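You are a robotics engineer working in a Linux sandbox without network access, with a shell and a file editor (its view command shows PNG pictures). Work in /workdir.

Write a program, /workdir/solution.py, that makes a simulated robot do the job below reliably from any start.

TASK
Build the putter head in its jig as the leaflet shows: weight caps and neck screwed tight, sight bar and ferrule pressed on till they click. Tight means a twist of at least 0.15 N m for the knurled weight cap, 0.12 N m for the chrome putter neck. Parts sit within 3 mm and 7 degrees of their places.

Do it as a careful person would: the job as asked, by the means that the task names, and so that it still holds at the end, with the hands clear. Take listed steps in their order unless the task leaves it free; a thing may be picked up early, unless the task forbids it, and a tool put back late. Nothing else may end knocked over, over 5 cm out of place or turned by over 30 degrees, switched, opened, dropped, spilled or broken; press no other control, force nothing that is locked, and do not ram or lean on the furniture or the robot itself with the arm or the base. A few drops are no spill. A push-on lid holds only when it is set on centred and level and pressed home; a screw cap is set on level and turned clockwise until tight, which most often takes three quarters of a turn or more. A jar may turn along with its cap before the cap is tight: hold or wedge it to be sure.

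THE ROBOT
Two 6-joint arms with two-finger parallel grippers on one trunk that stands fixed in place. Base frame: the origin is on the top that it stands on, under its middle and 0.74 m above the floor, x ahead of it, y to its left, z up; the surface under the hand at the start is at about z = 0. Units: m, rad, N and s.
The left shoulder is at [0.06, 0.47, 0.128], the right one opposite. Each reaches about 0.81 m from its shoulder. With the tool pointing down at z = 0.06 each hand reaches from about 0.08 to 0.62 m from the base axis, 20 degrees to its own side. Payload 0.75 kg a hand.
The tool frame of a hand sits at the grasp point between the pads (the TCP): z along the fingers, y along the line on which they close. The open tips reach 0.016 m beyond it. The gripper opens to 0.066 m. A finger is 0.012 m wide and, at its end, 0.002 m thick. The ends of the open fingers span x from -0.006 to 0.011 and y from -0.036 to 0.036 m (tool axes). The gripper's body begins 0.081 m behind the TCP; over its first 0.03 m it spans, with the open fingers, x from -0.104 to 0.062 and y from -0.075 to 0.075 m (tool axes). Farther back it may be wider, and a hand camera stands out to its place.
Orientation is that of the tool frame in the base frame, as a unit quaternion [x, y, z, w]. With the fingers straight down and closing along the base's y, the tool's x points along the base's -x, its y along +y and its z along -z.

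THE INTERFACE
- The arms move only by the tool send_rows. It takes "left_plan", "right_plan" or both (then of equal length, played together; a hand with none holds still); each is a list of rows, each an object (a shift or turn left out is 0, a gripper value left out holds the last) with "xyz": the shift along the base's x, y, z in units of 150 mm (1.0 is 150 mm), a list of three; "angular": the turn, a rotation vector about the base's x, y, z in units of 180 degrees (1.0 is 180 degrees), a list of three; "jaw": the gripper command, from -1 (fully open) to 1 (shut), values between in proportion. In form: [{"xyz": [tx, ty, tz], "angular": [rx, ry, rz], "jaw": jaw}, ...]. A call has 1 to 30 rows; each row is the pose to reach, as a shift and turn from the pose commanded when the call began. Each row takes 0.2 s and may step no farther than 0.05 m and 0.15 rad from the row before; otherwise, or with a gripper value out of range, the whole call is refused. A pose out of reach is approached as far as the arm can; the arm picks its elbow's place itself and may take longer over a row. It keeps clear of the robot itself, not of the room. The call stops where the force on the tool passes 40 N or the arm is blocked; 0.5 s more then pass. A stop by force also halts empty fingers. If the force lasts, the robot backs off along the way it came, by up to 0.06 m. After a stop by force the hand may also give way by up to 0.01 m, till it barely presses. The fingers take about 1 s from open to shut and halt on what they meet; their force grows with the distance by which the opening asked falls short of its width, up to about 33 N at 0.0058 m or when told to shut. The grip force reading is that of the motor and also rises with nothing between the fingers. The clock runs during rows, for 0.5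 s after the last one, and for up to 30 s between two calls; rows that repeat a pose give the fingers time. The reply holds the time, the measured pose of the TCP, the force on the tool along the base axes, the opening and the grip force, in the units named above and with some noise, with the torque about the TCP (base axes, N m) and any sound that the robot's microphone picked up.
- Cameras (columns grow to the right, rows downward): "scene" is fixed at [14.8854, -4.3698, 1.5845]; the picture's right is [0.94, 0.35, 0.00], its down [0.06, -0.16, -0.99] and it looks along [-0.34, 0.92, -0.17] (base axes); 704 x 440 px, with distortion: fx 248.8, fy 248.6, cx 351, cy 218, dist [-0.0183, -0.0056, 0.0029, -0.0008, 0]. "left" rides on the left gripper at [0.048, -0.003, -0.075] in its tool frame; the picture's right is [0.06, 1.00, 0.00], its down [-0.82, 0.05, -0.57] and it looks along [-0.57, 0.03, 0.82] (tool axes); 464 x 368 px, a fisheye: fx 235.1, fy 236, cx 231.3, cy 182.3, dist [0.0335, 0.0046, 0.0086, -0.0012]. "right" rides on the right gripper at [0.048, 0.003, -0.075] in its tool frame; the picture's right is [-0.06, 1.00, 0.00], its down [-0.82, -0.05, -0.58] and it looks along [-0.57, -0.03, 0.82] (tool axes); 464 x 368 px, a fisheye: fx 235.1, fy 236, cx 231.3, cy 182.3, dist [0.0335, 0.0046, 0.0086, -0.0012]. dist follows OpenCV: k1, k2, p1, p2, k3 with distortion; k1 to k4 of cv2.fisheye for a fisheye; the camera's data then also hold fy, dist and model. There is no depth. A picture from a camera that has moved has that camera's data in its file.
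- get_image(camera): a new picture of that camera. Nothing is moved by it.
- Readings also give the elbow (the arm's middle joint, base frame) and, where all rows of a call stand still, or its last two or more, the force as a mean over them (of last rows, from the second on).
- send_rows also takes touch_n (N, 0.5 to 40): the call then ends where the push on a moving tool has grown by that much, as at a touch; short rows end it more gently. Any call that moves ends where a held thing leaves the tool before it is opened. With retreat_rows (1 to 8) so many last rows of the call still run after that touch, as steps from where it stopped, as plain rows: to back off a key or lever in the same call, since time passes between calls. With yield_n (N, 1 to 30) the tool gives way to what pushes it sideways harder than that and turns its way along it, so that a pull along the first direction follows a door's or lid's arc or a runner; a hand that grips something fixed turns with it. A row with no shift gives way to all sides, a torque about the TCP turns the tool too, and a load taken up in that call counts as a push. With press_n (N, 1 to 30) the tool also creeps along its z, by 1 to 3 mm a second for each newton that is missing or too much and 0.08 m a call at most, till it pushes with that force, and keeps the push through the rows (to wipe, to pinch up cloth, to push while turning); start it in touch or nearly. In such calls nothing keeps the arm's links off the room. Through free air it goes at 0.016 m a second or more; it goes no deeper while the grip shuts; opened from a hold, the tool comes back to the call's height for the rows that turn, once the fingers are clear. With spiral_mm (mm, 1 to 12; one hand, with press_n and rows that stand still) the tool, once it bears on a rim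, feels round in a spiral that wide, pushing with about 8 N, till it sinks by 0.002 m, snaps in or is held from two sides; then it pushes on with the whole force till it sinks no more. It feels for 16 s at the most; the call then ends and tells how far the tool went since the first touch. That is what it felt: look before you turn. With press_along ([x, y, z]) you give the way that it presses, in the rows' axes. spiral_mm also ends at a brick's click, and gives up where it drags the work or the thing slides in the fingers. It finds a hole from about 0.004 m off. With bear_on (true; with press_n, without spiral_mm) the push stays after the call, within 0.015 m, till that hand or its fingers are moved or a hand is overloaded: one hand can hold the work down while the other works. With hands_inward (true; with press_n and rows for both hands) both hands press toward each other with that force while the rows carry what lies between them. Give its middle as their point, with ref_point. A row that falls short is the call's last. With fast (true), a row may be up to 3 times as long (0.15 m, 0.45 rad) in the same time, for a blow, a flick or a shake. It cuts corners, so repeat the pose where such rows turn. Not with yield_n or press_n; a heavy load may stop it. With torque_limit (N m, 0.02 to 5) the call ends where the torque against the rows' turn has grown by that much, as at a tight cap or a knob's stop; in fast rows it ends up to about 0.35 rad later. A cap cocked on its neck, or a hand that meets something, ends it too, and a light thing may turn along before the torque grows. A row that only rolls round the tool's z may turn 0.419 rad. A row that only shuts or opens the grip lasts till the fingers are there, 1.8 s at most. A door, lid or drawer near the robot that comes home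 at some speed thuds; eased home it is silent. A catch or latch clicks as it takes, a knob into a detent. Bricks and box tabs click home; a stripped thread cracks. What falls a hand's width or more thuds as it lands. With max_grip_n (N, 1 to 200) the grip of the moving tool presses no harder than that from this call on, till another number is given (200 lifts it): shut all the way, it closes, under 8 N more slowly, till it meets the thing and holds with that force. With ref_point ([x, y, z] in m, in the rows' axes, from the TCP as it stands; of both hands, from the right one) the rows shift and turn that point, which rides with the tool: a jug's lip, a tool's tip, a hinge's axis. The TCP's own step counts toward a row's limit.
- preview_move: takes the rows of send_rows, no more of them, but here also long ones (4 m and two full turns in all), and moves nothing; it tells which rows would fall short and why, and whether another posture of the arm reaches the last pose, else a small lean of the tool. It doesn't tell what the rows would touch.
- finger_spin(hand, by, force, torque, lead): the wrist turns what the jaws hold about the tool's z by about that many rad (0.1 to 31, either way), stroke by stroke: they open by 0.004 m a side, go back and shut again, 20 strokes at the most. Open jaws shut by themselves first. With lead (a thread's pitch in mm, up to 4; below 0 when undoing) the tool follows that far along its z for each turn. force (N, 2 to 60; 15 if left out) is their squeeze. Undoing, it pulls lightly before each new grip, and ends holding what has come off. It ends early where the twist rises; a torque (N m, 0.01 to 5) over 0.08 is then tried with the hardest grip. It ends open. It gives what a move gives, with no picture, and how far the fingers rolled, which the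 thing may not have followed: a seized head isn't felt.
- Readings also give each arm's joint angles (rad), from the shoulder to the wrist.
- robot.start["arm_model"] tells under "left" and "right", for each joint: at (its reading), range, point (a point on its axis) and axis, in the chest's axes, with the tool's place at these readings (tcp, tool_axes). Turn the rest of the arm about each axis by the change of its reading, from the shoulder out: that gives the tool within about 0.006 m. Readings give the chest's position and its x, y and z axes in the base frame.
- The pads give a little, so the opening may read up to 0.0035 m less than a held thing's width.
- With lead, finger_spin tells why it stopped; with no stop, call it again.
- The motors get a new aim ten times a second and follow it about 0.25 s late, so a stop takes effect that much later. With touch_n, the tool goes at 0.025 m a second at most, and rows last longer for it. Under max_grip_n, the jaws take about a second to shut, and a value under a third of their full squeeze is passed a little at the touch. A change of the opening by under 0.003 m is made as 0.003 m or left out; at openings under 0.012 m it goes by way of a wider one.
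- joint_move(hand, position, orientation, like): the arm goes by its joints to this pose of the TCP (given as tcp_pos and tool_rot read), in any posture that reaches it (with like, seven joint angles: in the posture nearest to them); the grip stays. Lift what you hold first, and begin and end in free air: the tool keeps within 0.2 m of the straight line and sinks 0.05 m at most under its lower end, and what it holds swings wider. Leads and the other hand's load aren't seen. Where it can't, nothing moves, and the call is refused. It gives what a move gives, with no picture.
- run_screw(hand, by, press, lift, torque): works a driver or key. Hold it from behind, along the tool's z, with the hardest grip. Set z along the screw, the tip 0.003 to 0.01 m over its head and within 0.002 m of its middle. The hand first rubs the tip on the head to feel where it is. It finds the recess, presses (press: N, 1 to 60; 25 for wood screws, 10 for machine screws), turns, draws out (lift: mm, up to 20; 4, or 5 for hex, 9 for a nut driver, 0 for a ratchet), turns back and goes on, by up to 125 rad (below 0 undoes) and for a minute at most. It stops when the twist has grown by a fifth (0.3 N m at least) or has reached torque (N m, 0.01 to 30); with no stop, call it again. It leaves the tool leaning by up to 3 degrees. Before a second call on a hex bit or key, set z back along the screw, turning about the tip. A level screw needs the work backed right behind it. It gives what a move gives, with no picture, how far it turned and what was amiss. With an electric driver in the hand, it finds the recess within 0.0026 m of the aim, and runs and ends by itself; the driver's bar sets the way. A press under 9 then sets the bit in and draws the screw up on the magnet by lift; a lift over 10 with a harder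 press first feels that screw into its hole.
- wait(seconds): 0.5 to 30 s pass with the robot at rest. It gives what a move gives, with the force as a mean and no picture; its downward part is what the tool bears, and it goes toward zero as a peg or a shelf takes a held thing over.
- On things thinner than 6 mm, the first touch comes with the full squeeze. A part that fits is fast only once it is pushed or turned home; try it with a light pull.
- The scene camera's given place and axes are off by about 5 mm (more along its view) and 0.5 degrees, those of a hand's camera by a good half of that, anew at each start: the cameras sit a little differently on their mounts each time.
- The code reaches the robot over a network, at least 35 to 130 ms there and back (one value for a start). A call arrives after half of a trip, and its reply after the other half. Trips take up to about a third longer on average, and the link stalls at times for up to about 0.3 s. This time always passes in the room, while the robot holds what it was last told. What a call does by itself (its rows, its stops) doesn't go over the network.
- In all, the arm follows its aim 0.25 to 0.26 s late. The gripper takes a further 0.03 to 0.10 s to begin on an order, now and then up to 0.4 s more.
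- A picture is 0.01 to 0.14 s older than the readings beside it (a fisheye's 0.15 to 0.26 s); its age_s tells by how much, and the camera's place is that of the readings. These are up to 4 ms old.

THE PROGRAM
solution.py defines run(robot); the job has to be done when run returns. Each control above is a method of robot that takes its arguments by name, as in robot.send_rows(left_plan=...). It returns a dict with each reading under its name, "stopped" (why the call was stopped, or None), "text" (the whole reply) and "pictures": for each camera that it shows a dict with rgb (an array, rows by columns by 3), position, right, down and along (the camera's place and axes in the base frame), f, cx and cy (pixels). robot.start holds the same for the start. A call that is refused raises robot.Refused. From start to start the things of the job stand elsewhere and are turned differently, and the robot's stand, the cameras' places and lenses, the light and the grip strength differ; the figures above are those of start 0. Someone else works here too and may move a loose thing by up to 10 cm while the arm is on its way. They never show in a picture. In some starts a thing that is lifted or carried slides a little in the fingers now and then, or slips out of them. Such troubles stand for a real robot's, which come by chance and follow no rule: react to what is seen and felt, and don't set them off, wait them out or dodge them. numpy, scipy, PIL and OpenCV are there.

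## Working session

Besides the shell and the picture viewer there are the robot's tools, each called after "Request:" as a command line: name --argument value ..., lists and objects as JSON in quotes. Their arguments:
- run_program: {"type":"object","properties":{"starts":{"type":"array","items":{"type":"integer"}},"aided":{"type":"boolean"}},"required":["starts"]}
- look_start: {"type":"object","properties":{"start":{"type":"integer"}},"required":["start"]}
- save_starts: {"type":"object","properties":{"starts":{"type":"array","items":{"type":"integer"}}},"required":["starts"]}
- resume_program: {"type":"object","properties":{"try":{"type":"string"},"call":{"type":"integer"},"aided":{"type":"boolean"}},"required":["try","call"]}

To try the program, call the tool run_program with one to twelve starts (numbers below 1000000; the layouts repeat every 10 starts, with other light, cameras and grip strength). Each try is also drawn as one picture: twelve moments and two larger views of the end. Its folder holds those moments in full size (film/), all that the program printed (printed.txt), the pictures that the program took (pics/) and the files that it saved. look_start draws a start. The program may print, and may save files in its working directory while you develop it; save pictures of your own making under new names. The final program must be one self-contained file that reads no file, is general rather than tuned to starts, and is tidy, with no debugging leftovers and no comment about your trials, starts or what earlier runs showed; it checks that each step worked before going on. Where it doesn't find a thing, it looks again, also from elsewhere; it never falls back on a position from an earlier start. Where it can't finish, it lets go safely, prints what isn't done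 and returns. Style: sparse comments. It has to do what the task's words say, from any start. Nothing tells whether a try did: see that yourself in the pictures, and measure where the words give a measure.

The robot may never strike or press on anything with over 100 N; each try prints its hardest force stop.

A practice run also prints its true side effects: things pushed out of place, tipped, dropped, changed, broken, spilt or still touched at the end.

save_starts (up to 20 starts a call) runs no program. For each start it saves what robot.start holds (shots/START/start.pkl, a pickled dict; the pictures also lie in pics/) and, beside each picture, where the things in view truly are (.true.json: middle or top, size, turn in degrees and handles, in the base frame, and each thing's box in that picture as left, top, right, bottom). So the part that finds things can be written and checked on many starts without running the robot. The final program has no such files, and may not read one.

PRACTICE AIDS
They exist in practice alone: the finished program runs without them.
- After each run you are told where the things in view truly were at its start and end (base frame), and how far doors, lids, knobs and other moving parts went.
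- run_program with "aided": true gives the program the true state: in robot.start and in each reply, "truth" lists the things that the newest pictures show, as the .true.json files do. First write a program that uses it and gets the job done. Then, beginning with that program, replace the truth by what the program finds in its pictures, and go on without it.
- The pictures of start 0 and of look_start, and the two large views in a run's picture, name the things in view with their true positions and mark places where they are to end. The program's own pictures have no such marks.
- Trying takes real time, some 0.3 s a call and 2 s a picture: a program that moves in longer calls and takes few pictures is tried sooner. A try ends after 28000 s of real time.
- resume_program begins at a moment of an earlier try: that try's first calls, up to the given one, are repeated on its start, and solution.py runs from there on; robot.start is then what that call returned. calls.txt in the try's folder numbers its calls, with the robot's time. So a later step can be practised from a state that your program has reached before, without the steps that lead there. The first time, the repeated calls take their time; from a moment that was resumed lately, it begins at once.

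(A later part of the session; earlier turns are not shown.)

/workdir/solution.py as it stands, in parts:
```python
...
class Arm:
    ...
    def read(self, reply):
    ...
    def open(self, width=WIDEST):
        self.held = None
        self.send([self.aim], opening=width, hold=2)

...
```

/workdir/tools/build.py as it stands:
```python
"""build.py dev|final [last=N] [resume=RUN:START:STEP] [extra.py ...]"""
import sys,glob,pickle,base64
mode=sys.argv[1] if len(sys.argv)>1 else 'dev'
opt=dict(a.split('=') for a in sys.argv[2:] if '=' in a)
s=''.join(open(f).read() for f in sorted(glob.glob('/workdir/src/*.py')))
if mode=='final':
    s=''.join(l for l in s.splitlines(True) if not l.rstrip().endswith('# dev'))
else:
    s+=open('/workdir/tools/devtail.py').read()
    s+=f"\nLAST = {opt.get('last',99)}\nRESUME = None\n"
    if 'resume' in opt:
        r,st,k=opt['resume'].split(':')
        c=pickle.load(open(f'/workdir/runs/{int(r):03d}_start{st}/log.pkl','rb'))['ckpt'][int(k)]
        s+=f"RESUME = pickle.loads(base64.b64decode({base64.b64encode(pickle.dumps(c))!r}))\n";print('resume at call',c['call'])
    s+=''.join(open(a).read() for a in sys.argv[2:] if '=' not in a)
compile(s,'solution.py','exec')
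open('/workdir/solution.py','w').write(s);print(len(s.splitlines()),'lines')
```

```bash
cd /workdir && python3 tools/build.py final && grep -nE 'note\(|snap\(|SHOTS|# dev|show6?\(|open\(["'"'"']|pickle|truth|print\(' solution.py; python3 -m pyflakes solution.py 2>&1 | head; python3 - <<'E'
import ast,re,collections
s=open('/workdir/solution.py').read();t=ast.parse(s)
words=collections.Counter(re.findall(r'[A-Za-z_]\w*',s))
defs=set()
for n in ast.walk(t):
    if isinstance(n,(ast.FunctionDef,ast.ClassDef)): defs.add(n.name)
    if isinstance(n,ast.Name) and isinstance(n.ctx,ast.Store): defs.add(n.id)
    if isinstance(n,ast.Attribute) and isinstance(n.ctx,ast.Store): defs.add(n.attr)
    if isinstance(n,ast.arg): defs.add(n.arg)
    if isinstance(n,ast.alias): defs.add(n.asname or n.name)
print('once:',[d for d in defs if words[d]<2])
for f in ast.walk(t):
    if isinstance(f,ast.FunctionDef):
        st={n.id for n in ast.walk(f) if isinstance(n,ast.Name) and isinstance(n.ctx,ast.Store)}|{a.arg for a in f.args.args}
        ld={n.id for n in ast.walk(f) if isinstance(n,ast.Name) and isinstance(n.ctx,ast.Load)}
        u=st-ld-{'_','self'}
        if u: print(f.name,u)
attrs={n.attr for n in ast.walk(t) if isinstance(n,ast.Attribute) and isinstance(n.ctx,ast.Store)}-{n.attr for n in ast.walk(t) if isinstance(n,ast.Attribute) and isinstance(n.ctx,ast.Load)}
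print('attrs never read',attrs)
print('max line',max(map(len,s.splitlines())), sum(len(l)>140 for l in s.splitlines()))
E
grep -n '#' solution.py | grep -v -- '# ---' | cut -c1-200
```

```text
2069 lines
2063:        print(f"Not finished: {e}. Not fitted: {', '.join(seat.part.name for seat in steps)}.")
2069:        print(f"The arms aren't parked: {e}.")
python3.13: No module named pyflakes
once: []
edges {'eye'}
tipping_plan {'cost'}
attrs never read set()
max line 146 2
1172:# Where the fingertips go in the part's frame (mm), the heading of the closing line (degrees), the width there.
1185:# The turns (degrees about x, y) by which a part can come to lie otherwise than upright.
1190:# How well the parts that are hard to make out show at best, where others reach 1.
1196:STEEP = 25  # from this lean on, the camera looks too level to tell how far off a gripped part lies
1784:            if ferrule and part in self.strays:  # it looks the same upside down, but then doesn't click
1833:        part.place(arm.tool.T @ nudged(held, gap(inv(hold.T), held) * [0, 1, 0, 1, 0, 1]))  # the fingers centre it
```

```bash
cd /workdir && sed -n '40,$p' src/a_geom.py; cat src/b_models.py
```

```text
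def pose(p=(0, 0, 0), R=None):
    T = np.eye(4)
    T[:3, 3] = p
    if R is not None:
        T[:3, :3] = R
    return T


def flat(x, y, z=0.0, yaw=0.0):
    return pose((x, y, z), rot(UP * yaw))


def at_mm(x, y, z=0.0, yaw=0.0):
    return flat(x * MM, y * MM, z * MM, yaw * DEG)


def inv(T):
    return pose(-T[:3, :3].T @ T[:3, 3], T[:3, :3].T)


def apply(T, P):
    return np.asarray(P) @ T[:3, :3].T + T[:3, 3]


def nudged(T, d):
    """T shifted by d[:3] and turned about its own origin by d[3:], in the parent's axes."""
    return pose(T[:3, 3] + d[:3], rot(d[3:]) @ T[:3, :3])


def gap(A, B):
    """The nudge that takes B to A."""
    return np.r_[A[:3, 3] - B[:3, 3], rotvec(A[:3, :3] @ B[:3, :3].T)]


def raised(T, dz):
    return pose(T[:3, 3] + UP * dz, T[:3, :3])


def yaw_of(T):
    return np.arctan2(T[1, 0] - T[0, 1], T[0, 0] + T[1, 1])


def tilt_of(T):
    return np.arccos(np.clip(T[2, 2], -1, 1))


def levelled(T, pivot):
    """T turned about a point till it is level, and put on the table."""
    R = rot(np.cross(T[:3, 2], UP))
    return flat(*(pivot + R @ (T[:3, 3] - pivot))[:2], 0, yaw_of(R @ T[:3, :3]))


def wrap(a):
    return (a + np.pi) % (2 * np.pi) - np.pi


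def norm(v):
    return np.linalg.norm(v, axis=-1)


def unit(v):
    return v / (norm(v)[..., None] + 1e-12)


# ---------------------------------------------------------------- solids (sizes in mm)

class Prism:
    """A convex solid between two polygons with matching corners."""

    def __init__(self, low, high, colour, wall=None):
        low, high = np.array(low, float) * MM, np.array(high, float) * MM
        self.colour, self.wall = colour, wall or colour
        corners = np.vstack([low, high])
        self.centre = (corners.min(0) + corners.max(0)) / 2
        self.radius = norm(corners - self.centre).max()
        nxt = np.roll(np.arange(len(low)), -1)
        normals = np.vstack([np.cross(low[nxt] - low + high[nxt] - high, high - low)]
                            + [np.cross(p, p[nxt]).sum(0) for p in (low, high)])
        on_face = np.vstack([low, low[0], high[0]])
        normals = unit(normals * np.sign((normals * (on_face - corners.mean(0))).sum(1))[:, None])
        self.normals, self.offsets = normals, (normals * on_face).sum(1)
        self.starts, self.ends = np.vstack([low, high, low]), np.vstack([low[nxt], high[nxt], high])

    def edges(self, eye):
        return self.starts, self.ends

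    def distance(self, P):
        return (P @ self.normals.T - self.offsets).max(-1)

    def hit(self, eye, rays):
        rate = rays @ self.normals.T
        rate[np.abs(rate) < 1e-9] = 1e-9
        t = (self.offsets - self.normals @ eye) / rate
        enter = np.where(rate < 0, t, -np.inf)
        face = enter.argmax(1)
        near = enter[np.arange(len(t)), face]
        far = np.where(rate > 0, t, np.inf).min(1)
        return np.where((near < far) & (near > 0), near, np.inf), self.normals[face]


class Cylinder:
    """An upright cylinder, or with a top radius a blunt cone."""

    def __init__(self, x, y, r, z0, z1, colour, wall=None, top=None):
        top = r if top is None else top
        self.colour, self.wall = colour, wall or colour
        self.centre = np.array([x, y, (z0 + z1) / 2]) * MM
        self.r, self.half, self.taper = (r + top) / 2 * MM, (z1 - z0) / 2 * MM, (top - r) / (z1 - z0)
        self.radius = np.hypot(max(r, top) * MM, self.half)

    def edges(self, eye):
        e = eye - self.centre
        side = np.arccos(np.clip((self.r + self.taper * e[2]) / max(norm(e[:2]), 1e-9), -1, 1))
        a = np.r_[np.linspace(0, 2 * np.pi, 49), np.arctan2(e[1], e[0]) + np.array([side, -side])]
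        ring = np.c_[np.cos(a), np.sin(a), 0 * a]
        low, high = (self.centre + (self.r + self.taper * z) * ring + UP * z for z in (-self.half, self.half))
        return np.vstack([low[:48], high[:48], low[49:]]), np.vstack([low[1:49], high[1:49], high[49:]])

    def distance(self, P):
        e = P - self.centre
        z = np.clip(e[..., 2], -self.half, self.half)
        return np.maximum(norm(e[..., :2]) - self.r - self.taper * z, np.abs(e[..., 2]) - self.half)

    def hit(self, eye, rays):
        e = eye - self.centre
        dz = np.where(np.abs(rays[:, 2]) < 1e-9, 1e-9, rays[:, 2])
        r, dr = self.r + self.taper * e[2], self.taper * dz
        a = (rays[:, :2] ** 2).sum(1) - dr * dr + 1e-12
        b = rays[:, :2] @ e[:2] - r * dr
        disc = b * b - a * (e[:2] @ e[:2] - r * r)
        root = np.sqrt(np.maximum(disc, 0))
        cap_in, cap_out = (-np.sign(dz) * self.half - e[2]) / dz, (np.sign(dz) * self.half - e[2]) / dz
        wall_in, wall_out = (-b - root) / a, (root - b) / a
        wall_in[(a < 0) & (dr < 0)], wall_out[(a < 0) & (dr > 0)] = -np.inf, np.inf
        near, far = np.maximum(wall_in, cap_in), np.minimum(wall_out, cap_out)
        normal = (e + rays * near[:, None]) * [1 / self.r, 1 / self.r, 0]
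        normal[cap_in > wall_in] = -np.sign(dz[cap_in > wall_in, None]) * UP
        return np.where((disc > 0) & (near < far) & (near > 0), near, np.inf), normal


def slab(outline, z0, z1, colour, top=None, wall=None):
    top = outline if top is None else top
    return Prism([(x, y, z0) for x, y in outline], [(x, y, z1) for x, y in top], colour, wall)


def rect(x0, x1, y0, y1):
    return [(x0, y0), (x1, y0), (x1, y1), (x0, y1)]


def box(x0, x1, y0, y1, z0, z1, colour):
    return slab(rect(x0, x1, y0, y1), z0, z1, colour)


def tongue(x0, x1, y0, y1, r0, r1):
    """A rectangle whose two corners at y1 are rounded."""
    a = np.linspace(0, np.pi / 2, 6)
    return ([(x0, y0), (x1, y0)] + [(x1 - r1 + r1 * np.cos(t), y1 - r1 + r1 * np.sin(t)) for t in a]
            + [(x0 + r0 - r0 * np.sin(t), y1 - r0 + r0 * np.cos(t)) for t in a])


def mirrored(outline, sign):
    return [(sign * x, y) for x, y in outline]


class Body:
    """Solids with a pose: in the world, or in the frame of its parent."""

    def __init__(self, name, solids, T=None, parent=None):
        self.name, self.solids, self.parent = name, solids, parent
        self.T = np.eye(4) if T is None else T
        self.corners = np.vstack([np.zeros((0, 3))] + [s.edges(UP)[0][::1 if isinstance(s, Prism) else 6] for s in solids])

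    def world(self):
        return self.T if self.parent is None else self.parent.world() @ self.T

    def place(self, T):
        self.T = T if self.parent is None else inv(self.parent.world()) @ T

    def attach(self, parent):
        T = self.world()
        self.parent = parent
        self.place(T)

    def distance(self, P):
        local = apply(inv(self.world()), P)
        return np.min([s.distance(local) for s in self.solids], axis=0)

    def middle(self):
        return apply(self.world(), (self.corners.min(0) + self.corners.max(0)) / 2)

    def rides_on(self, other):
        return self is other or (self.parent is not None and self.parent.rides_on(other))


def cast(bodies, eye, rays):
    """Range, colour, upward part of the normal and body index of what each ray meets first."""
    n = len(rays)
    depth = np.where(rays[:, 2] < -1e-3, -eye[2] / np.minimum(rays[:, 2], -1e-3), 9.0)
    colour, facing, owner = np.tile(np.array(TABLE, float), (n, 1)), np.ones(n), np.full(n, -1)
    for k, body in enumerate(bodies):
        if not body.solids:
            continue
        T = body.world()
        e, d = apply(inv(T), eye), rays @ T[:3, :3]
        to = np.array([s.centre for s in body.solids]) - e
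        reach = (to ** 2).sum(1) - np.array([s.radius for s in body.solids]) ** 2
        close = (to @ d.T) > np.where(reach > 0, np.sqrt(np.abs(reach)), -9)[:, None]
        for solid, row in zip(body.solids, close):
            idx = np.flatnonzero(row)
            if len(idx):
                t, normal = solid.hit(e, d[idx])
                won = t < depth[idx]
                idx = idx[won]
                depth[idx], owner[idx], facing[idx] = t[won], k, normal[won] @ T[2, :3]
                colour[idx] = np.where(facing[idx, None] < 0.4, solid.wall, solid.colour)
    return depth, colour, facing, owner


# ---------------------------------------------------------------- the kit (mm; +y is the putter's rear)

TABLE, WOOD, STEEL, BASE = (88, 130, 105), (210, 175, 122), (198, 204, 211), (74, 73, 73)
NYLON, WHITE, BLACK, HOLE = (245, 245, 236), (250, 250, 244), (66, 66, 72), (26, 26, 30)
BLUE, ORANGE, RED, DARK_RED = (52, 110, 205), (238, 128, 48), (205, 45, 45), (105, 14, 18)
BRASS, GREY, FINGER, JET = (138, 106, 40), (122, 120, 120), (40, 43, 42), (36, 34, 36)
CHROME, MIRROR = (110, 110, 113), (-1, -1, -1)
VAGUE = ("leaflet", "knuckle", "mast", "base")
ROUND = ("brass ring", "red ring", "weight cap", "neck", "ferrule")
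GLOSSY = (*ROUND, "face insert")

JIG_TOP, BAR_TOP, WING_TOP, PLATE_THICK = 14.0, 20.0, 4.0, 6.0
STUD_X, STUD_Y, STUD_TOP = 39.0, 32.1, 27.0
PIN_X, PIN_Y, PIN_TOP, NECK_STUD_TOP = 45.0, -34.0, 27.0, 35.0
POCKET_Y, SLOT_Y = -34.6, -45.85
CAP_TOP, NECK_SHOULDER, NECK_TOP, FERRULE_TOP = 10.8, 42.3, 62.0, 15.0


def jig_solids():
    solids = [box(-98.6, 98.6, -78, 78, 0, 2.5, BASE), box(-79.85, 79.85, -74.75, 74.75, 2.5, 13.1, STEEL)]
    blocks = [(rect(37, 53.1, -54.5, -45), rect(37, 53.1, -54.5, -48.5)), (rect(31, 47.1, 54.9, 64.8), rect(31, 47.1, 58.6, 64.8))]
    blocks += [(rect(56.6, 65.7, y - 8.1, y + 8.1), rect(59.4, 65.7, y - 8.1, y + 8.1)) for y in (-29.9, 25)]
    for s in (1, -1):
        for foot, top in blocks:
            foot, top = mirrored(foot, s), mirrored(top, s)
            solids += [slab(foot, 13.1, 19, NYLON), slab(foot, 19, 22.3, NYLON, top)]
        solids.append(Cylinder(s * 14.8, 35, 3.8, 13.1, 19.1, NYLON))
    return solids


def frame_solids():
    slot, pocket, top = (SLOT_Y - 2.45, SLOT_Y + 2.45), (POCKET_Y - 5.5, POCKET_Y + 5.5), BAR_TOP + 0.4
    solids = [box(-33.7, 33.7, slot[1], pocket[0], 0, top, BLACK), box(-33.7, 33.7, pocket[1], -25.3, 0, top, BLACK),
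              box(-33.7, 33.7, -50, slot[1], 0, 3, BLACK), box(-22, 22, -25.3, 3, 0, WING_TOP, BLACK),
              box(-6.7, 6.7, -25.3, 42.5, 0, BAR_TOP - 0.15, BLACK), box(-20.7, 20.7, *pocket, 0, BAR_TOP - 5, HOLE)]
    for s in (1, -1):
        solids += [slab(mirrored(outline, s), 0, top, BLACK) for outline in (
            rect(33.7, 56, -50, -25.3), rect(29.3, 33.7, -50, slot[0]), rect(20.7, 33.7, *pocket))]
        solids += [slab(mirrored(tongue(22, 56, -25.3, 50, 13, 13), s), 0, WING_TOP, BLACK),
                   Cylinder(s * STUD_X, STUD_Y, 3, WING_TOP, STUD_TOP - 0.9, GREY),
                   Cylinder(s * PIN_X, PIN_Y, 3, BAR_TOP, (NECK_STUD_TOP if s > 0 else PIN_TOP) - 0.9, GREY)]
    return solids


def plate_solids():
    solids = [box(-56, 56, -9, 9, 0, PLATE_THICK, WHITE), slab(tongue(-17, 17, 9, 79, 8, 8), 0, PLATE_THICK, WHITE)]
    for s in (1, -1):
        solids += [Cylinder(s * PIN_X, 0, 3.45, 1, PLATE_THICK + 0.05, (110, 100, 85)),
                   box(s * 6.7 - 1.3, s * 6.7 + 1.3, 19, 71, PLATE_THICK, 8.4, WHITE)]
    return solids


def ring_solids(colour):
    return [Cylinder(0, 0, 12.75, 0, 8, colour, MIRROR), Cylinder(0, 0, 4.0, 7, 8.05, MIRROR)]


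def cap_solids():
    return [Cylinder(0, 0, 11.9, 0, CAP_TOP, GREY, MIRROR, 11.5), Cylinder(0, 0, 3.4, -0.05, 1, HOLE)]


def neck_solids():
    hexagon = [(9.2 * np.sin(a), 9.2 * np.cos(a)) for a in np.arange(6) * np.pi / 3]
    return [slab(hexagon, 0, 12, CHROME, wall=MIRROR), Cylinder(0, 0, 8, 12, NECK_SHOULDER, CHROME, MIRROR, 6.1),
            Cylinder(0, 0, 3.95, NECK_SHOULDER, NECK_TOP - 0.5, CHROME, MIRROR)]


def finger_solids(s):
    def section(x0, x1, y0, y1, z):
        return [(x, s * y, z) for x, y in rect(x0, x1, y0, y1)]
    finger = [Prism(section(-2.2, 7.7, 0, 1.7, 16.15), section(-18.8, 17, 4.5, 21.4, -30), FINGER)]
    knuckle = [Prism(section(-27, 16, 4, 28, -30), section(-45, 16, 8, 50, -72), FINGER),
               box(10, 27.5, *sorted((6 * s, 30 * s)), -66, -41, FINGER)]
    return finger, knuckle


class Kit:
    """Everything on the table, each part where the kit holds it."""

    def __init__(self):
        self.jig = Body("jig", jig_solids())
        self.frame = Body("frame", frame_solids())
        self.board = Body("peg board", [box(-115, 115, -87.5, 87.5, 0, 8, WOOD)]
                          + [Cylinder(x, y, 2.5, 8, 15, WOOD) for x in (-90, -30, 30, 90) for y in (-57.5, 2.5)])
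        self.rest = Body("plate rest", [box(-50, 50, -95, 95, 0, 8, WOOD), box(-42.4, 42.4, -84, -66, 8, 16, WOOD)])
        self.leaflet = Body("leaflet", [slab(rect(-210, 210, -97, 97), 0, 265, WHITE, rect(-210, 210, 43, 47))])

        def on_board(name, solids, x, y, yaw=0):
            return Body(name, solids, at_mm(x, y, 8, yaw), self.board)
        self.brass = [on_board("brass ring", ring_solids(BRASS), x, -57.5) for x in (-30, -90)]
        self.red = [on_board("red ring", ring_solids(DARK_RED), x, -57.5) for x in (90, 30)]
        self.caps = [on_board("weight cap", cap_solids(), x, 2.5) for x in (-90, -30)]
        self.neck = on_board("neck", neck_solids(), 30, 2.5)
        self.ferrule = on_board("ferrule", [Cylinder(0, 0, 6.6, 0, FERRULE_TOP, JET, MIRROR)], 90, 2.5)
        self.damper = on_board("damper", [box(-19.8, 19.8, -4.8, 4.8, 0.5, 13.6, BLUE)], -55, 62.5)
        self.bar = on_board("sight bar", [box(-5, 5, -26.9, 26.9, 0, 10.1, RED), box(-1.2, 1.2, -25, 25, 9, 10.2, WHITE)], 50, 62.5, 90)
        self.insert = Body("face insert", [box(-32.9, 32.9, -1.85, 1.85, 0, 23, ORANGE)], at_mm(0, -75, 8), self.rest)
        self.plate = Body("crown plate", plate_solids(), at_mm(0, -25, 16.3), self.rest)
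        self.stands = [self.jig, self.frame, self.board, self.rest]
        self.bodies = self.stands + [*self.brass, *self.red, *self.caps, self.neck, self.ferrule, self.damper, self.bar,
                                     self.insert, self.plate]

    def family(self, body):
        return [b for b in self.bodies if b.rides_on(body)]
```

```bash
cd /workdir && cat src/c_see.py src/d_find.py
```

```text
# ---------------------------------------------------------------- pictures

def camera_pose(pic):
    return pose(pic["position"], orthogonal(np.c_[pic["right"], pic["down"], pic["along"]]))


class View:
    """A picture, with its camera as a body."""

    def __init__(self, pic, camera):
        self.camera = camera
        self.rgb = pic["rgb"].astype(np.float32)
        self.size = np.array(self.rgb.shape[1::-1])
        self.f = np.array([pic["f"], pic.get("fy", pic["f"])])
        self.c = np.array([pic["cx"], pic["cy"]])
        self.dist = np.array(pic.get("dist", np.zeros(5)), float)
        self.fisheye = pic.get("model") == "fisheye"
        r, g, b = self.rgb[::3, ::3].reshape(-1, 3).T
        green = (g > 1.15 * r) & (g > 1.05 * b) & (g > 50)
        self.gain = np.ones(3)
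        if green.sum() > 200:
            seen = np.array([np.median(c[green]) for c in (r, g, b)]) / TABLE
            self.gain = seen[1] * (seen / seen[1]) ** 0.5

    def bent(self, angle):
        k, a2 = self.dist, angle * angle
        return angle * (1 + a2 * (k[0] + a2 * (k[1] + a2 * (k[2] + a2 * k[3]))))

    def distorted(self, xy):
        k1, k2, p1, p2, k3 = self.dist
        x, y = xy[..., 0], xy[..., 1]
        r2 = np.minimum(x * x + y * y, 4.0)
        radial = 1 + r2 * (k1 + r2 * (k2 + r2 * k3))
        return np.stack([x * radial + 2 * p1 * x * y + p2 * (r2 + 2 * x * x),
                         y * radial + p1 * (r2 + 2 * y * y) + 2 * p2 * x * y], -1)

    def project(self, P):
        Q = apply(inv(self.camera.world()), P)
        if self.fisheye:
            r = norm(Q[..., :2]) + 1e-12
            xy = Q[..., :2] * (self.bent(np.minimum(np.arctan2(r, Q[..., 2]), 1.7)) / r)[..., None]
        else:
            xy = self.distorted(Q[..., :2] / np.maximum(Q[..., 2:], 1e-3))
        return xy * self.f + self.c

    def rays(self, uv):
        xy = (uv - self.c) / self.f
        if self.fisheye:
            r = norm(xy) + 1e-12
            angle = r.copy()
            for _ in range(6):
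                angle *= r / self.bent(angle)
            d = np.c_[xy * (np.sin(angle) / r)[:, None], np.cos(angle)]
        else:
            plain = xy.copy()
            for _ in range(6):
                plain += xy - self.distorted(plain)
            d = unit(np.c_[plain, np.ones(len(xy))])
        return d @ self.camera.world()[:3, :3].T

    def eye(self):
        return self.camera.world()[:3, 3]

    def inside(self, uv, margin=5):
        ok = ((uv > margin) & (uv < self.size - 1 - margin)).all(-1)
        return ok & (norm(uv - self.c) < 1.12 * self.f[0] - margin) if self.fisheye else ok

    def sample(self, uv, image=None):
        image = self.rgb if image is None else image
        return cv2.remap(image, uv.astype(np.float32), None, cv2.INTER_LINEAR, borderMode=cv2.BORDER_REPLICATE)

    def predict(self, bodies, uv):
        _, colour, facing, owner = cast(bodies, self.eye(), self.rays(uv))
        return colour * (SIDE_SHADE + (1 - SIDE_SHADE) * np.maximum(facing, 0))[:, None], owner


SIDE_SHADE = 0.68
TAPS = np.arange(-3.75, 4, 0.5)
WINDOW = np.exp(-0.5 * (TAPS / 2.0) ** 2)
WINDOW /= WINDOW.sum()
ANY_STEP = np.tanh(TAPS / 0.9) * WINDOW / np.sqrt(np.tanh(TAPS / 0.9) ** 2 @ WINDOW)


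class Edges:
    """Points on the visible edges of some bodies, each with the colours expected across it."""

    def __init__(self, view, scene, bodies, spacing=3.0, most=450):
        self.view, self.bodies = view, bodies
        eye = view.eye()
        found = [self.points(body, scene, eye, spacing, most) for body in bodies]
        self.which = np.concatenate([np.full(len(f[0]), k) for k, f in enumerate(found)])
        self.local, self.along = (np.concatenate([f[i] for f in found]) for i in range(2))
        uv, self.normal = self.pixels()
        taps = (uv[:, None] + TAPS[:, None] * self.normal[:, None]).reshape(-1, 2)
        colours, owner = view.predict(scene, taps)
        colours, owner = colours.reshape(-1, len(TAPS), 3), owner.reshape(-1, len(TAPS))
        mid = len(TAPS) // 2
        keep = norm(colours[:, mid] - colours[:, mid - 1]) > 8
        keep &= ~np.isin(owner, [k for k, b in enumerate(scene) if b.name in VAGUE]).any(1)
        self.shiny = (colours[:, mid - 2:mid + 2, 0] < 0).any(1)
        self.colours = gaussian_filter1d(np.where(colours < 0, GREY, colours), 1.6, axis=1, mode="nearest")
        for name in ("which", "local", "along", "normal", "colours", "shiny"):
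            setattr(self, name, getattr(self, name)[keep])

    def points(self, body, scene, eye, spacing, most):
        T = body.world()
        lines = [s.edges(apply(inv(T), eye)) for s in body.solids]
        a, b = np.vstack([l[0] for l in lines]), np.vstack([l[1] for l in lines])
        marks = np.linspace(0, 1, 5)[:, None, None]
        length = norm(np.diff(self.view.project(apply(T, a + marks * (b - a))), axis=0)).sum(0)
        ends = np.cumsum(length)
        run = np.arange(spacing / 2, ends[-1], spacing)
        line = np.searchsorted(ends, run)
        local = b[line] + (a - b)[line] * ((ends[line] - run) / length[line])[:, None]
        P = apply(T, local)
        keep = np.flatnonzero(self.view.inside(self.view.project(P)))
        to = P[keep] - eye
        keep = keep[cast(scene, eye, unit(to))[0] > norm(to) - 0.3 * MM]
        if len(keep) > most:
            keep = keep[np.linspace(0, len(keep) - 1, most).astype(int)]
        return local[keep], unit(b - a)[line[keep]]

    def world(self, local=None):
        local = self.local if local is None else local
        P = np.empty_like(local)
        for k, body in enumerate(self.bodies):
            P[self.which == k] = apply(body.world(), local[self.which == k])
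        return P

    def pixels(self):
        uv = self.view.project(self.world())
        t = unit(self.view.project(self.world(self.local + 1e-5 * self.along)) - uv)
        return uv, np.c_[-t[:, 1], t[:, 0]]

    def match(self, reach):
        """How well each edge's colours fit the picture at each shift along its normal."""
        self.uv, _ = self.pixels()
        self.shifts = np.arange(-reach, reach + 0.25, 0.5)
        offsets = np.arange(TAPS[0] - reach, TAPS[-1] + reach + 0.25, 0.5)
        seen = self.view.sample(self.uv[:, None] + offsets[:, None] * self.normal[:, None])
        seen = np.lib.stride_tricks.sliding_window_view(seen, len(TAPS), axis=1)
        want = np.minimum(self.colours * self.view.gain, 252).transpose(0, 2, 1)
        want_mean, seen_mean = want @ WINDOW, seen @ WINDOW
        want = want - want_mean[..., None]
        want_power = (want ** 2 @ WINDOW).sum(-1)[:, None] + 1.0
        seen_power = ((seen ** 2) @ WINDOW - seen_mean ** 2).sum(-1)
        common = np.maximum(np.einsum("nsck,nck->ns", seen, want * WINDOW), 0)
        self.shape = common ** 2 / (want_power * (seen_power + 12.0))
        strength = np.log(np.maximum(common / want_power, 1e-3))
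        tone = np.log(seen_mean + 25) - np.log(want_mean + 25)[:, None]
        bright = tone.mean(-1)
        hue = norm(tone - bright[..., None])
        odd = (strength / 1.1) ** 2 + (bright / np.where(bright < 0, 0.55, 0.35)) ** 2 + (hue / 0.25) ** 2
        self.score = self.shape ** 2 * np.exp(-0.5 * odd)
        self.weight = np.minimum(1.0, 0.25 + np.sqrt(want_power[:, 0]) / 40)
        wild = self.shiny | np.array([b.name in GLOSSY for b in self.bodies])[self.which]
        self.shape[wild] = ((seen[wild] @ ANY_STEP) ** 2).sum(-1) / (seen_power[wild] + 40.0)
        self.score[wild], self.weight[wild] = 0.8 * self.shape[wild] ** 2, 0.7

    def peaks(self, expected, spread):
        """The shift of the best match near the expected one, and its score."""
        rows = np.arange(len(self.score))
        inner = self.score[:, 1:-1]
        top = (inner >= self.score[:, :-2]) & (inner >= self.score[:, 2:])
        near = np.exp(-0.5 * ((self.shifts[1:-1] - expected[:, None]) / spread) ** 2)
        j = (inner * top * near).argmax(1) + 1
        lo, mid, hi = (self.shape[rows, j + k] for k in (-1, 0, 1))
        fine = np.clip(0.5 * (hi - lo) / np.maximum(2 * mid - lo - hi, 1e-6), -1, 1)
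        return self.shifts[j] + 0.5 * fine, self.score[rows, j] * top[rows, j - 1]

    def riding(self, mover):
        """For each edge: 1 where it moves with the mover, -1 where the camera does, else 0."""
        return (np.array([b.rides_on(mover) for b in self.bodies], float) - self.view.camera.rides_on(mover))[self.which]

    def slopes(self, mover):
        """Pixels along each normal for a nudge of the mover, in its parent's axes."""
        P = self.world()
        uv = self.view.project(P)
        g = np.stack([((self.view.project(P + 1e-6 * e) - uv) * self.normal).sum(1) for e in np.eye(3)], 1) / 1e-6
        axes = np.eye(3) if mover.parent is None else mover.parent.world()[:3, :3]
        return np.c_[g @ axes, np.cross(P - mover.world()[:3, 3], g) @ axes] * self.riding(mover)[:, None]

    def shown(self):
        """How well the picture shows each edge in its place."""
        self.match(2)
        shift, score = self.peaks(np.zeros(len(self.uv)), 1.0)
        return np.minimum(1, score / 0.4) * np.exp(-0.5 * (shift / 0.9) ** 2)


def sigma(x=0, y=0, z=0, rx=0, ry=0, rz=0):
    """The covariance of a nudge, from deviations in mm and degrees."""
    return np.diag((np.array([x * MM, y * MM, z * MM, rx * DEG, ry * DEG, rz * DEG]) + 1e-6) ** 2)


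class Match:
    """A body's fitted pose, the share of edges that agree with it, and the covariance left."""

    def __init__(self, T, share, spread):
        self.T, self.share, self.spread = T, share, spread


def fit(view, scene, bodies, mover, spread, start=None, reaches=(4, 2, 2)):
    """The pose of the mover, near its present one, at which the bodies' edges best match the picture."""
    home, stiffness = mover.T, np.linalg.inv(spread)
    mover.T = home if start is None else start
    for reach in reaches:
        edges = Edges(view, scene, bodies, 3.0 if reach < 4 else 4.0)
        if len(edges.local) < 5:
            mover.T = home
            return Match(home, 0.0, spread)
        edges.match(reach + 1)
        J, drift, x = edges.slopes(mover), gap(mover.T, home), np.zeros(6)
        for width in np.geomspace(reach, max(0.6, reach / 5), 7):
            shift, score = edges.peaks(J @ x, 1.5 * width)
            w = edges.weight * score / (1 + ((shift - J @ x) / width) ** 2) ** 2 / max(0.7, width) ** 2
            left = np.linalg.inv((J.T * w) @ J + stiffness)
            x = left @ (J.T @ (w * shift) - stiffness @ drift)
        mover.T = nudged(mover.T, x)
    match, mover.T = Match(mover.T, edges.shown() @ edges.weight / (edges.weight.sum() + 3), left), home
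    return match


def slide_search(view, scene, bodies, mover, nudges, keep=1):
    """The poses of the mover, out of the given nudges, at which the bodies' edges best meet the picture."""
    edges = Edges(view, scene, bodies, 4.0, 160)
    if len(edges.local) < 5:
        return []
    want = np.log(np.minimum(edges.colours[:, [2, -3]] * view.gain, 252) + 25)
    step = want[:, 1] - want[:, 0]
    image = np.log(cv2.GaussianBlur(view.rgb, (0, 0), 1.2) + 25)
    axes = np.eye(3) if mover.parent is None else mover.parent.world()[:3, :3]
    P, pivot, sign = edges.world(), mover.world()[:3, 3], edges.riding(mover)[:, None]
    scores = []
    for chunk in np.array_split(nudges, len(nudges) // 400 + 1):
        turn, shift = rot(chunk[:, 3:] @ axes.T), chunk[:, :3] @ axes.T
        ahead = (P - pivot) @ turn.transpose(0, 2, 1) + pivot + shift[:, None]
        back = (P - pivot - shift[:, None]) @ turn + pivot
        uv = view.project(np.where(sign > 0, ahead, np.where(sign < 0, back, P)))
        a, b = (view.sample(uv + s * edges.normal, image) for s in (-2.5, 2.5))
        contrast = np.clip(((b - a) * step).sum(-1) / ((step ** 2).sum(-1) + 0.02), 0, 1)
        wrong = ((a - want[:, 0]) ** 2 + (b - want[:, 1]) ** 2).sum(-1)
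        score = np.where(edges.shiny, 0.5 * np.minimum(1, norm(b - a) / 0.4), contrast * np.exp(-wrong))
        scores.append((score * view.inside(uv, 2)).sum(1))
    scores, best = np.concatenate(scores), []
    for _ in range(keep):
        k = scores.argmax()
        best.append(nudged(mover.T, nudges[k]))
        scores[(np.abs(nudges - nudges[k]) <= 0.16 * np.ptp(nudges, axis=0)).all(1)] = -1
    return best


def best_fit(view, scene, bodies, mover, spread, nudges, reaches=(4, 2, 2), loyalty=0.08):
    """The fit from the mover's present pose, unless one from among the nudges is clearly better."""
    near = fit(view, scene, bodies, mover, spread, None, reaches)
    far = [fit(view, scene, bodies, mover, spread, T, reaches) for T in slide_search(view, scene, bodies, mover, nudges, 2)]
    return max([near] + far, key=lambda m: m.share + loyalty * (m is near))


def grid(x=0, y=0, z=0, rx=0, ry=0, rz=0):
    """All nudges from spans (half width, step) in mm and degrees."""
    spans = [np.arange(-s[0], s[0] + 1e-6, s[1]) if s else np.zeros(1) for s in (x, y, z, rx, ry, rz)]
    return np.stack(np.meshgrid(*spans), -1).reshape(-1, 6) * [MM, MM, MM, DEG, DEG, DEG]


# ---------------------------------------------------------------- finding things anywhere

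def tones(rgb):
    """Brightness and two hues, scaled so that 1 is a telling difference."""
    r, g, b = np.moveaxis(np.log(np.asarray(rgb, np.float32) + 20), -1, 0)
    return np.stack([(r + g + b) / 3 / 0.4, (r - g) / 0.16, (b - g) / 0.2], -1)


def alike(a, b):
    return np.exp(-0.5 * ((a - b) ** 2).sum(-1)).astype(np.float32)


class Plan:
    """A picture redrawn as seen from straight above, true to scale at one height."""

    def __init__(self, view, hiders, centre, half, step, z=0.0, known=None):
        self.view, self.step, self.z = view, step, z
        self.corner = np.asarray(centre[:2]) - half
        n = np.round(2 * np.broadcast_to(half, 2) / step).astype(int)
        x, y = np.meshgrid(self.corner[0] + step * np.arange(n[0]), self.corner[1] + step * np.arange(n[1]))
        P = np.stack([x, y, np.full_like(x, z)], -1)
        uv = view.project(P)
        ahead = unit(P - view.eye()) @ view.camera.world()[:3, 2]
        self.seen = view.inside(uv, 2) & (ahead > (0.2 if view.fisheye else 0.5))
        self.seen[self.seen] = cast(hiders, view.eye(), unit(P[self.seen] - view.eye()))[3] < 0
        blur = max(0.5, 0.4 * step * view.f[0] / max(view.eye()[2] - z, 0.05))
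        self.tones = tones(view.sample(uv, cv2.GaussianBlur(view.rgb, (0, 0), blur)) / view.gain)
        self.odd = self.seen.astype(np.float32)
        if known:
            expected = view.predict(known, uv[self.seen])[0]
            self.odd[self.seen] = (1 - alike(self.tones[self.seen], tones(np.abs(expected)))) * (expected[:, 0] > 0)
            self.odd = cv2.morphologyEx(self.odd, cv2.MORPH_OPEN, np.ones((3, 3)))

    def like(self, colour):
        return self.odd if colour == MIRROR else alike(self.tones, tones(colour)) * (0.2 * self.seen + 0.8 * self.odd)

    def green(self):
        bright, red, blue = np.moveaxis(self.tones - tones(TABLE), -1, 0)
        return self.seen & (np.abs(red) < 1.2) & (np.abs(blue) < 1.2) & (np.abs(bright) < 1.5)

    def pick(self, image, P):
        uv = ((P[..., :2] - self.corner) / self.step).astype(np.float32)
        return cv2.remap(image.astype(np.float32), uv, None, cv2.INTER_LINEAR)


def stencil(bodies, step, least):
    """Masks by colour of some bodies seen from above, about the first one's origin; None is their surround."""
    origin = bodies[0].world()[:3, 3] * [1, 1, 0]
    reach = max(norm(apply(b.world(), b.corners)[:, :2] - origin[:2]).max() for b in bodies)
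    rim = max(2, round(0.15 * reach / step))
    n = int(reach / step) + rim + 1
    x, y = np.meshgrid(*2 * [np.arange(-n, n + 1) * step])
    _, colour, _, owner = cast(bodies, origin + 3 * UP, unit(np.c_[x.ravel(), y.ravel(), np.full(x.size, -3.0)]))
    body = (owner >= 0).reshape(x.shape)
    masks = {None: (cv2.dilate(body.astype(np.uint8), np.ones((2 * rim + 1,) * 2)) > 0) & ~body}
    for c in np.unique(colour[owner >= 0], axis=0):
        mask = (colour == c).all(1).reshape(x.shape) & body
        if mask.sum() > least * body.sum():
            masks[tuple(c)] = mask
    return {c: m.astype(np.float32) / m.sum() ** 0.5 for c, m in masks.items()}


def sightings(plan, bodies, turns, count, least=0.015):
    """The likeliest poses of the first body, turned about the vertical and slid from where it is."""
    masks = stencil(bodies, plan.step, least)
    maps = {c: plan.like(c) for c in masks if c}
    main = max(maps, key=lambda c: masks[c].sum())
    maps[None] = (plan.seen * (1 - np.clip(2 * maps[main], 0, 1))).astype(np.float32)
    size = len(masks[None])
    scores = []
    for turn in turns:
        M = cv2.getRotationMatrix2D((size // 2, size // 2), -turn / DEG, 1)
        shares = {c: cv2.filter2D(maps[c] + np.float32(0.1) * ~plan.seen, -1, cv2.warpAffine(m, M, m.shape), borderType=0) / m.sum()
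                  for c, m in masks.items()}
        scores.append(sum(masks[c].sum() * np.log(np.maximum(share, 0) + 0.1) for c, share in shares.items()))
    scores, home, found = np.array(scores), bodies[0].world(), []
    for _ in range(count):
        k, row, col = np.unravel_index(scores.argmax(), scores.shape)
        found.append(pose(np.r_[plan.corner + plan.step * np.array([col, row]), home[2, 3]], rot(UP * turns[k]) @ home[:3, :3]))
        near = size // 5 + 1
        scores[np.abs(wrap(turns - turns[k])) < 0.6, max(0, row - near):row + near, max(0, col - near):col + near] = -np.inf
    return found


def leaflet_pose(plans, work):
    """Where a tent of the leaflet's size, facing the work, best covers the paper seen on the green table."""
    maps = []
    for plan in plans:
        green = cv2.morphologyEx(plan.green().astype(np.uint8), cv2.MORPH_OPEN, np.ones((5, 5)))
        if green.sum() < 500:
            continue
        table = cv2.fillConvexPoly(np.zeros_like(green), cv2.convexHull(cv2.findNonZero(green)), 1)
        bright, red, blue = np.moveaxis(plan.tones - tones((190, 186, 175)), -1, 0)
        paper = plan.seen & (table > 0) & (bright > -1.8) & (np.abs(red) < 0.9) & (np.abs(blue) < 0.9)
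        maps.append((plan, cv2.GaussianBlur(paper - 1.5 * plan.green(), (0, 0), 1.5)))

    def scores(places, n):
        u, v = (a.ravel() for a in np.meshgrid((np.arange(2 * n) + 0.5) / n - 1, (np.arange(n) + 0.5) / n))
        P = np.vstack([np.c_[0.21 * u, s * 0.097 * (1 - v), 0 * v] for s in (1, -1)]
                      + [np.c_[0 * u + s * 0.21, 0.097 * u * (1 - v), 0 * v] for s in (1, -1)])
        P += np.outer(np.tile(v, 4), [0, 0.045, 0.265])
        area = np.vstack([np.outer(0 * u + 0.42, [0, s * 0.265, 0.097 - s * 0.045]) for s in (1, -1)]
                         + [np.outer(0.194 * (1 - v), [s * 0.265, 0, 0]) for s in (1, -1)]) / len(u)
        turn = rot(UP * places[:, 2:]).transpose(0, 2, 1)
        P, area = P @ turn + np.c_[places[:, :2], 0 * places[:, 0]][:, None], area @ turn
        total = 0
        for plan, image in maps:
            to = P - plan.view.eye()
            ground = plan.view.eye() + to * (plan.view.eye()[2] / np.maximum(-to[..., 2:], 1e-3))
            total = total + (plan.pick(image, ground) * np.maximum(-(area * to).sum(-1), 0) / norm(to) ** 3).sum(1)
        return total

    if not maps:
        raise Failed("the table isn't seen")
    best = np.array([0.35, 0.0, 0.0])
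    for n, spans in ((4, ((400, 25), (550, 50), (90, 10))), (8, ((40, 8), (64, 16), (10, 2.5))), (14, ((9, 3), (16, 4), (3, 1)))):
        places = best + grid(x=spans[0], y=spans[1], rz=spans[2])[:, [0, 1, 5]]
        behind = np.sin(places[:, 2]) * (work[0] - places[:, 0]) < np.cos(places[:, 2]) * (work[1] - places[:, 1])
        places[behind, 2] += np.pi
        score = np.concatenate([scores(chunk, n) for chunk in np.array_split(places, len(places) // 500 + 1)])
        best = places[score.argmax()]
    return flat(best[0], best[1], 0, best[2])


def new_edges(view, scene, body):
    """The share of a body's edges that the picture shows where the scene without it has none."""
    edges = Edges(view, scene + [body], [body])
    if len(edges.local) < 5:
        return 0.0
    shown = edges.shown()
    a, b, c = (view.predict(scene, edges.uv + s * edges.normal)[0] for s in (-2.5, 0, 2.5))
    old = (norm(a - c) > 8) | (norm(a - b) > 8) | (b[:, 0] < 0)
    return (edges.weight * ~old) @ shown / (edges.weight @ np.where(old, 0.3, 1) + 3)


def new_colours(view, scene, body):
    """The share of a body's pixels that look more like it than like the scene without it; less if more such lie round it."""
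    uv = view.project(apply(body.world(), body.corners))
    pad = 0.25 * np.ptp(uv, axis=0).mean()
    uv = np.stack(np.meshgrid(*np.linspace(uv.min(0) - pad, uv.max(0) + pad, 48).T), -1).reshape(-1, 2)
    (colour, owner), (behind, other) = view.predict([body] + scene, uv), view.predict(scene, uv)
    mine = view.inside(uv, 1) & (owner == 0) & (colour[:, 0] >= 0)
    if mine.sum() < 20:
        return 0.0
    colour[~mine] = np.median(colour[mine], axis=0)
    seen = tones(view.sample(uv[None])[0] / view.gain)
    absent = np.where(behind[:, 0] < 0, 0.5, norm(seen - tones(np.abs(behind))))
    there = norm((seen - tones(colour)) * [0.5 if body.name in GLOSSY else 1, 1, 1])
    like = 1 / (1 + np.exp(2 * (np.minimum(there, 4.5) + 0.5 - np.minimum(absent, 4.5))))
    around = view.inside(uv, 1) & (owner != 0) & ~np.isin(other, [k for k, b in enumerate(scene) if b.name in VAGUE])
    return like[mine].mean() / (1 + (like[around] > 0.6).sum() / (owner == 0).sum())


def wrong_way_round(view, cap):
    """Whether a cap shows its dark hole where its smooth top should be, or the reverse."""
    sight = unit(apply(inv(cap.world()), view.eye()))[2]
    a = np.arange(16) * np.pi / 8
    P = np.array([np.c_[r * np.cos(a), r * np.sin(a), 0 * a + CAP_TOP * (sight > 0)] for r in (0.7, 1.5, 2.2, 6.5, 8)]) * MM
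    bright = view.sample(view.project(apply(cap.world(), P))).mean(-1)
    return abs(sight) > 0.3 and (np.percentile(bright[:3], 25) < 0.65 * np.percentile(bright[3:], 25)) == (sight > 0)


def gaps_under(part, things):
    """Points on the part's underside, from its middle, and their heights above what lies beneath."""
    P, middle = apply(part.world(), part.corners), part.middle()
    xy = np.stack(np.meshgrid(*np.linspace(P.min(0), P.max(0), 24).T[:2]), -1).reshape(-1, 2)
    up = unit(np.c_[xy - middle[:2], np.full(len(xy), 3.0)])
    depth, _, _, owner = cast([part], middle - 3 * UP, up)
    P = (up * depth[:, None] - 3 * UP)[owner == 0]
    return P, cast(things, middle + 3 * UP, unit(P - 3 * UP))[0] - norm(P - 3 * UP)


def beds(part, things, eye):
    """Where along the line of sight the part can rest: level, and tilted by what lies under it, if that is uneven."""
    def move(dz, a=0.0, b=0.0):
        middle, turn = part.middle(), rot([np.arctan(b), -np.arctan(a), 0])
        part.T = pose(middle + (middle - eye) * dz / (middle - eye)[2] - turn @ middle, turn) @ part.T
        return part.T

    for _ in range(2):
        P, gaps = gaps_under(part, things)
        level = move(-np.median(gaps - P[:, 2]) - P[:, 2].min())
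    P, gaps = gaps_under(part, things)
    if np.ptp(gaps - P[:, 2]) < MM:
        return [level]
    for _ in range(2):
        P, gaps = gaps_under(part, things)
        move(*linprog([1, 0, 0], -np.c_[np.ones(len(P)), P[:, :2]], gaps, bounds=[(None, None)] + 2 * [(-0.4, 0.4)]).x)
    return [level, part.T]
```

```bash
cd /workdir && grep -n 'kit.family\|Refused' src/*.py tools/*.py | cut -c1-150; awk 'length>140{print FILENAME": "$0}' solution.py; cat tools/fake.py | head -70
```

```text
src/g_job.py:58:            except (Failed, self.robot.Refused) as e:
src/g_job.py:132:        except (Failed, self.robot.Refused):
src/g_job.py:144:        except (Failed, self.robot.Refused):
src/g_job.py:415:    except (Failed, robot.Refused) as e:
src/g_job.py:421:    except (Failed, robot.Refused) as e:
tools/ck.py:13:    job=Job(NS(start=L['start'],Refused=Exception));job.survey()
tools/devtail.py:53:        self.robot, self.start, self.Refused = robot, robot.start, robot.Refused
tools/devtail.py:120:    except (Failed, job.robot.Refused) as e:
tools/dfind.py:10:    job=Job(NS(start=L['start'],Refused=Exception));kit=job.kit;B=kit.bodies+[kit.leaflet];seats=leaflet_steps(kit)
tools/dig.py:20:        if n<=5: print(l.split()[0],'T',re.sub(r'.*?(Lost|Failed|Refused)',r'\1',l)[:90])
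tools/fake.py:10:    class Refused(Exception): pass
tools/tfind.py:14:        fam=kit.family(b);res=[]
tools/tsurvey.py:9:    job=Job(NS(start=d,Refused=Exception));job.survey();out=[]
solution.py:         cost, *plan = self.carry_plan(part, tipping, starts, [(raised(T @ after, MM), 4 * norm((T - self.kit.jig.T)[:2, 3])) for T in places], 18)
solution.py:             while abs(q[5] + step) < 2.8 and arm.room(q + ROLL * step, width, things)[1] > min(8 * MM, arm.room(q, width, things)[1] - 1e-5):
"""Dry run with an ideal robot and a rendered world; catches crashes and shows the plans."""
import sys,pickle,os,numpy as np
os.makedirs('/tmp/fake',exist_ok=True);os.chdir('/tmp/fake')
src=open('/workdir/solution.py').read()
g={};exec(compile(src,'solution.py','exec'),g)
from types import SimpleNamespace as NS
G=NS(**g);MM=1e-3
from scipy.spatial.transform import Rotation
class Fake:
    class Refused(Exception): pass
    def __init__(s,st):
        s.start=st;s.ch={k:G.Chain(st,k) for k in('left','right')}
        s.q={k:np.array(st[k+'_joint angles'])[G.Chain.JOINTS] for k in s.ch};s.w={k:0.066 for k in s.ch}
    def reply(s,text=''):
        r=dict(stopped=None,text=text)
        for k,c in s.ch.items():
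            T=c.pose(s.q[k]);r[k+'_joint angles']=np.insert(s.q[k],2,0);r[k+'_tcp_pos']=T[:3,3];r[k+'_tool_rot']=Rotation.from_matrix(T[:3,:3]).as_quat()
            r[k+'_ft_force']=r[k+'_wrist_torque']=np.zeros(3);r[k+'_gripper_width']=s.w[k];r[k+'_gripper_force']=0
        return r
    def send_rows(s,left_plan=None,right_plan=None,**o):
        job=G.CELL[0];k='left' if left_plan else 'right';rows=left_plan or right_plan;arm=[a for a in job.arms if a.side==k][0]
        assert 1<=len(rows)<=30
        last=np.zeros(6)
        for r in rows:
            d=np.r_[np.array(r['xyz'])*.15,np.array(r['angular'])*np.pi]
            assert np.linalg.norm(d[:3]-last[:3])<=.05 and np.linalg.norm(G.rotvec(G.rot(d[3:])@G.rot(last[3:]).T))<=.15;last=d
        aim=s.ch[k].solve(G.nudged(s.ch[k].pose(arm.aim),last),arm.aim)
        if aim is None: print('aim out of reach');aim=arm.aim
        q=aim-arm.sag(aim);q=aim-arm.sag(q);p=arm.play(q);s.q[k]=np.clip(s.q[k],q-p,q+p)
        if 'jaw' in rows[-1]:
            w=(1-rows[-1]['jaw'])/2*.066
            if w<1e-4 and G.CURRENT and G.CURRENT[0].distance(G.apply(arm.tool.T,G.TIPS-[0,0,.002]))<.002: w=G.GRIPS[G.CURRENT[0].name][0][2]*MM-.001
            s.w[k]=w
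        r=s.reply();r['heard']='snap'
        if G.CURRENT and G.CURRENT[0].name in G.SCREWED and abs(last[5])>.09 and 'jaw' not in rows[-1] and arm.width<.026 and not arm.held:
            s.turned=getattr(s,'turned',0)+abs(last[5])
        if getattr(s,'turned',0)>7: r[k+'_wrist_torque']=np.array([0,0,.4])
        if arm.held: s.turned=0
        return r
    def wait(s,**o): return s.reply()
    def get_image(s,camera):
        job=G.CELL[0];pic=dict(s.start['pictures'][camera])
        if camera=='scene': return dict(pictures={camera:pic},text='',stopped=None)
        arm=[a for a in job.arms if a.side==camera][0];v=G.View(pic,arm.camera);h,w=pic['rgb'].shape[:2]
        uv=np.stack(np.meshgrid(np.arange(w),np.arange(h)),-1).reshape(-1,2).astype(float)
        col=v.predict(job.scene(arm),uv)[0];col[col[:,0]<0]=150
        pic['rgb']=G.cv2.GaussianBlur(col.reshape(h,w,3).astype(np.float32),(0,0),.7).astype(np.uint8)
        return dict(pictures={camera:pic},text='',stopped=None)
for n in sys.argv[1:]:
    for k in ('CELL','CALLS','DONE'): g[k].clear()
    g['run'](Fake(pickle.load(open(f'/workdir/shots/{n}/start.pkl','rb'))))
```

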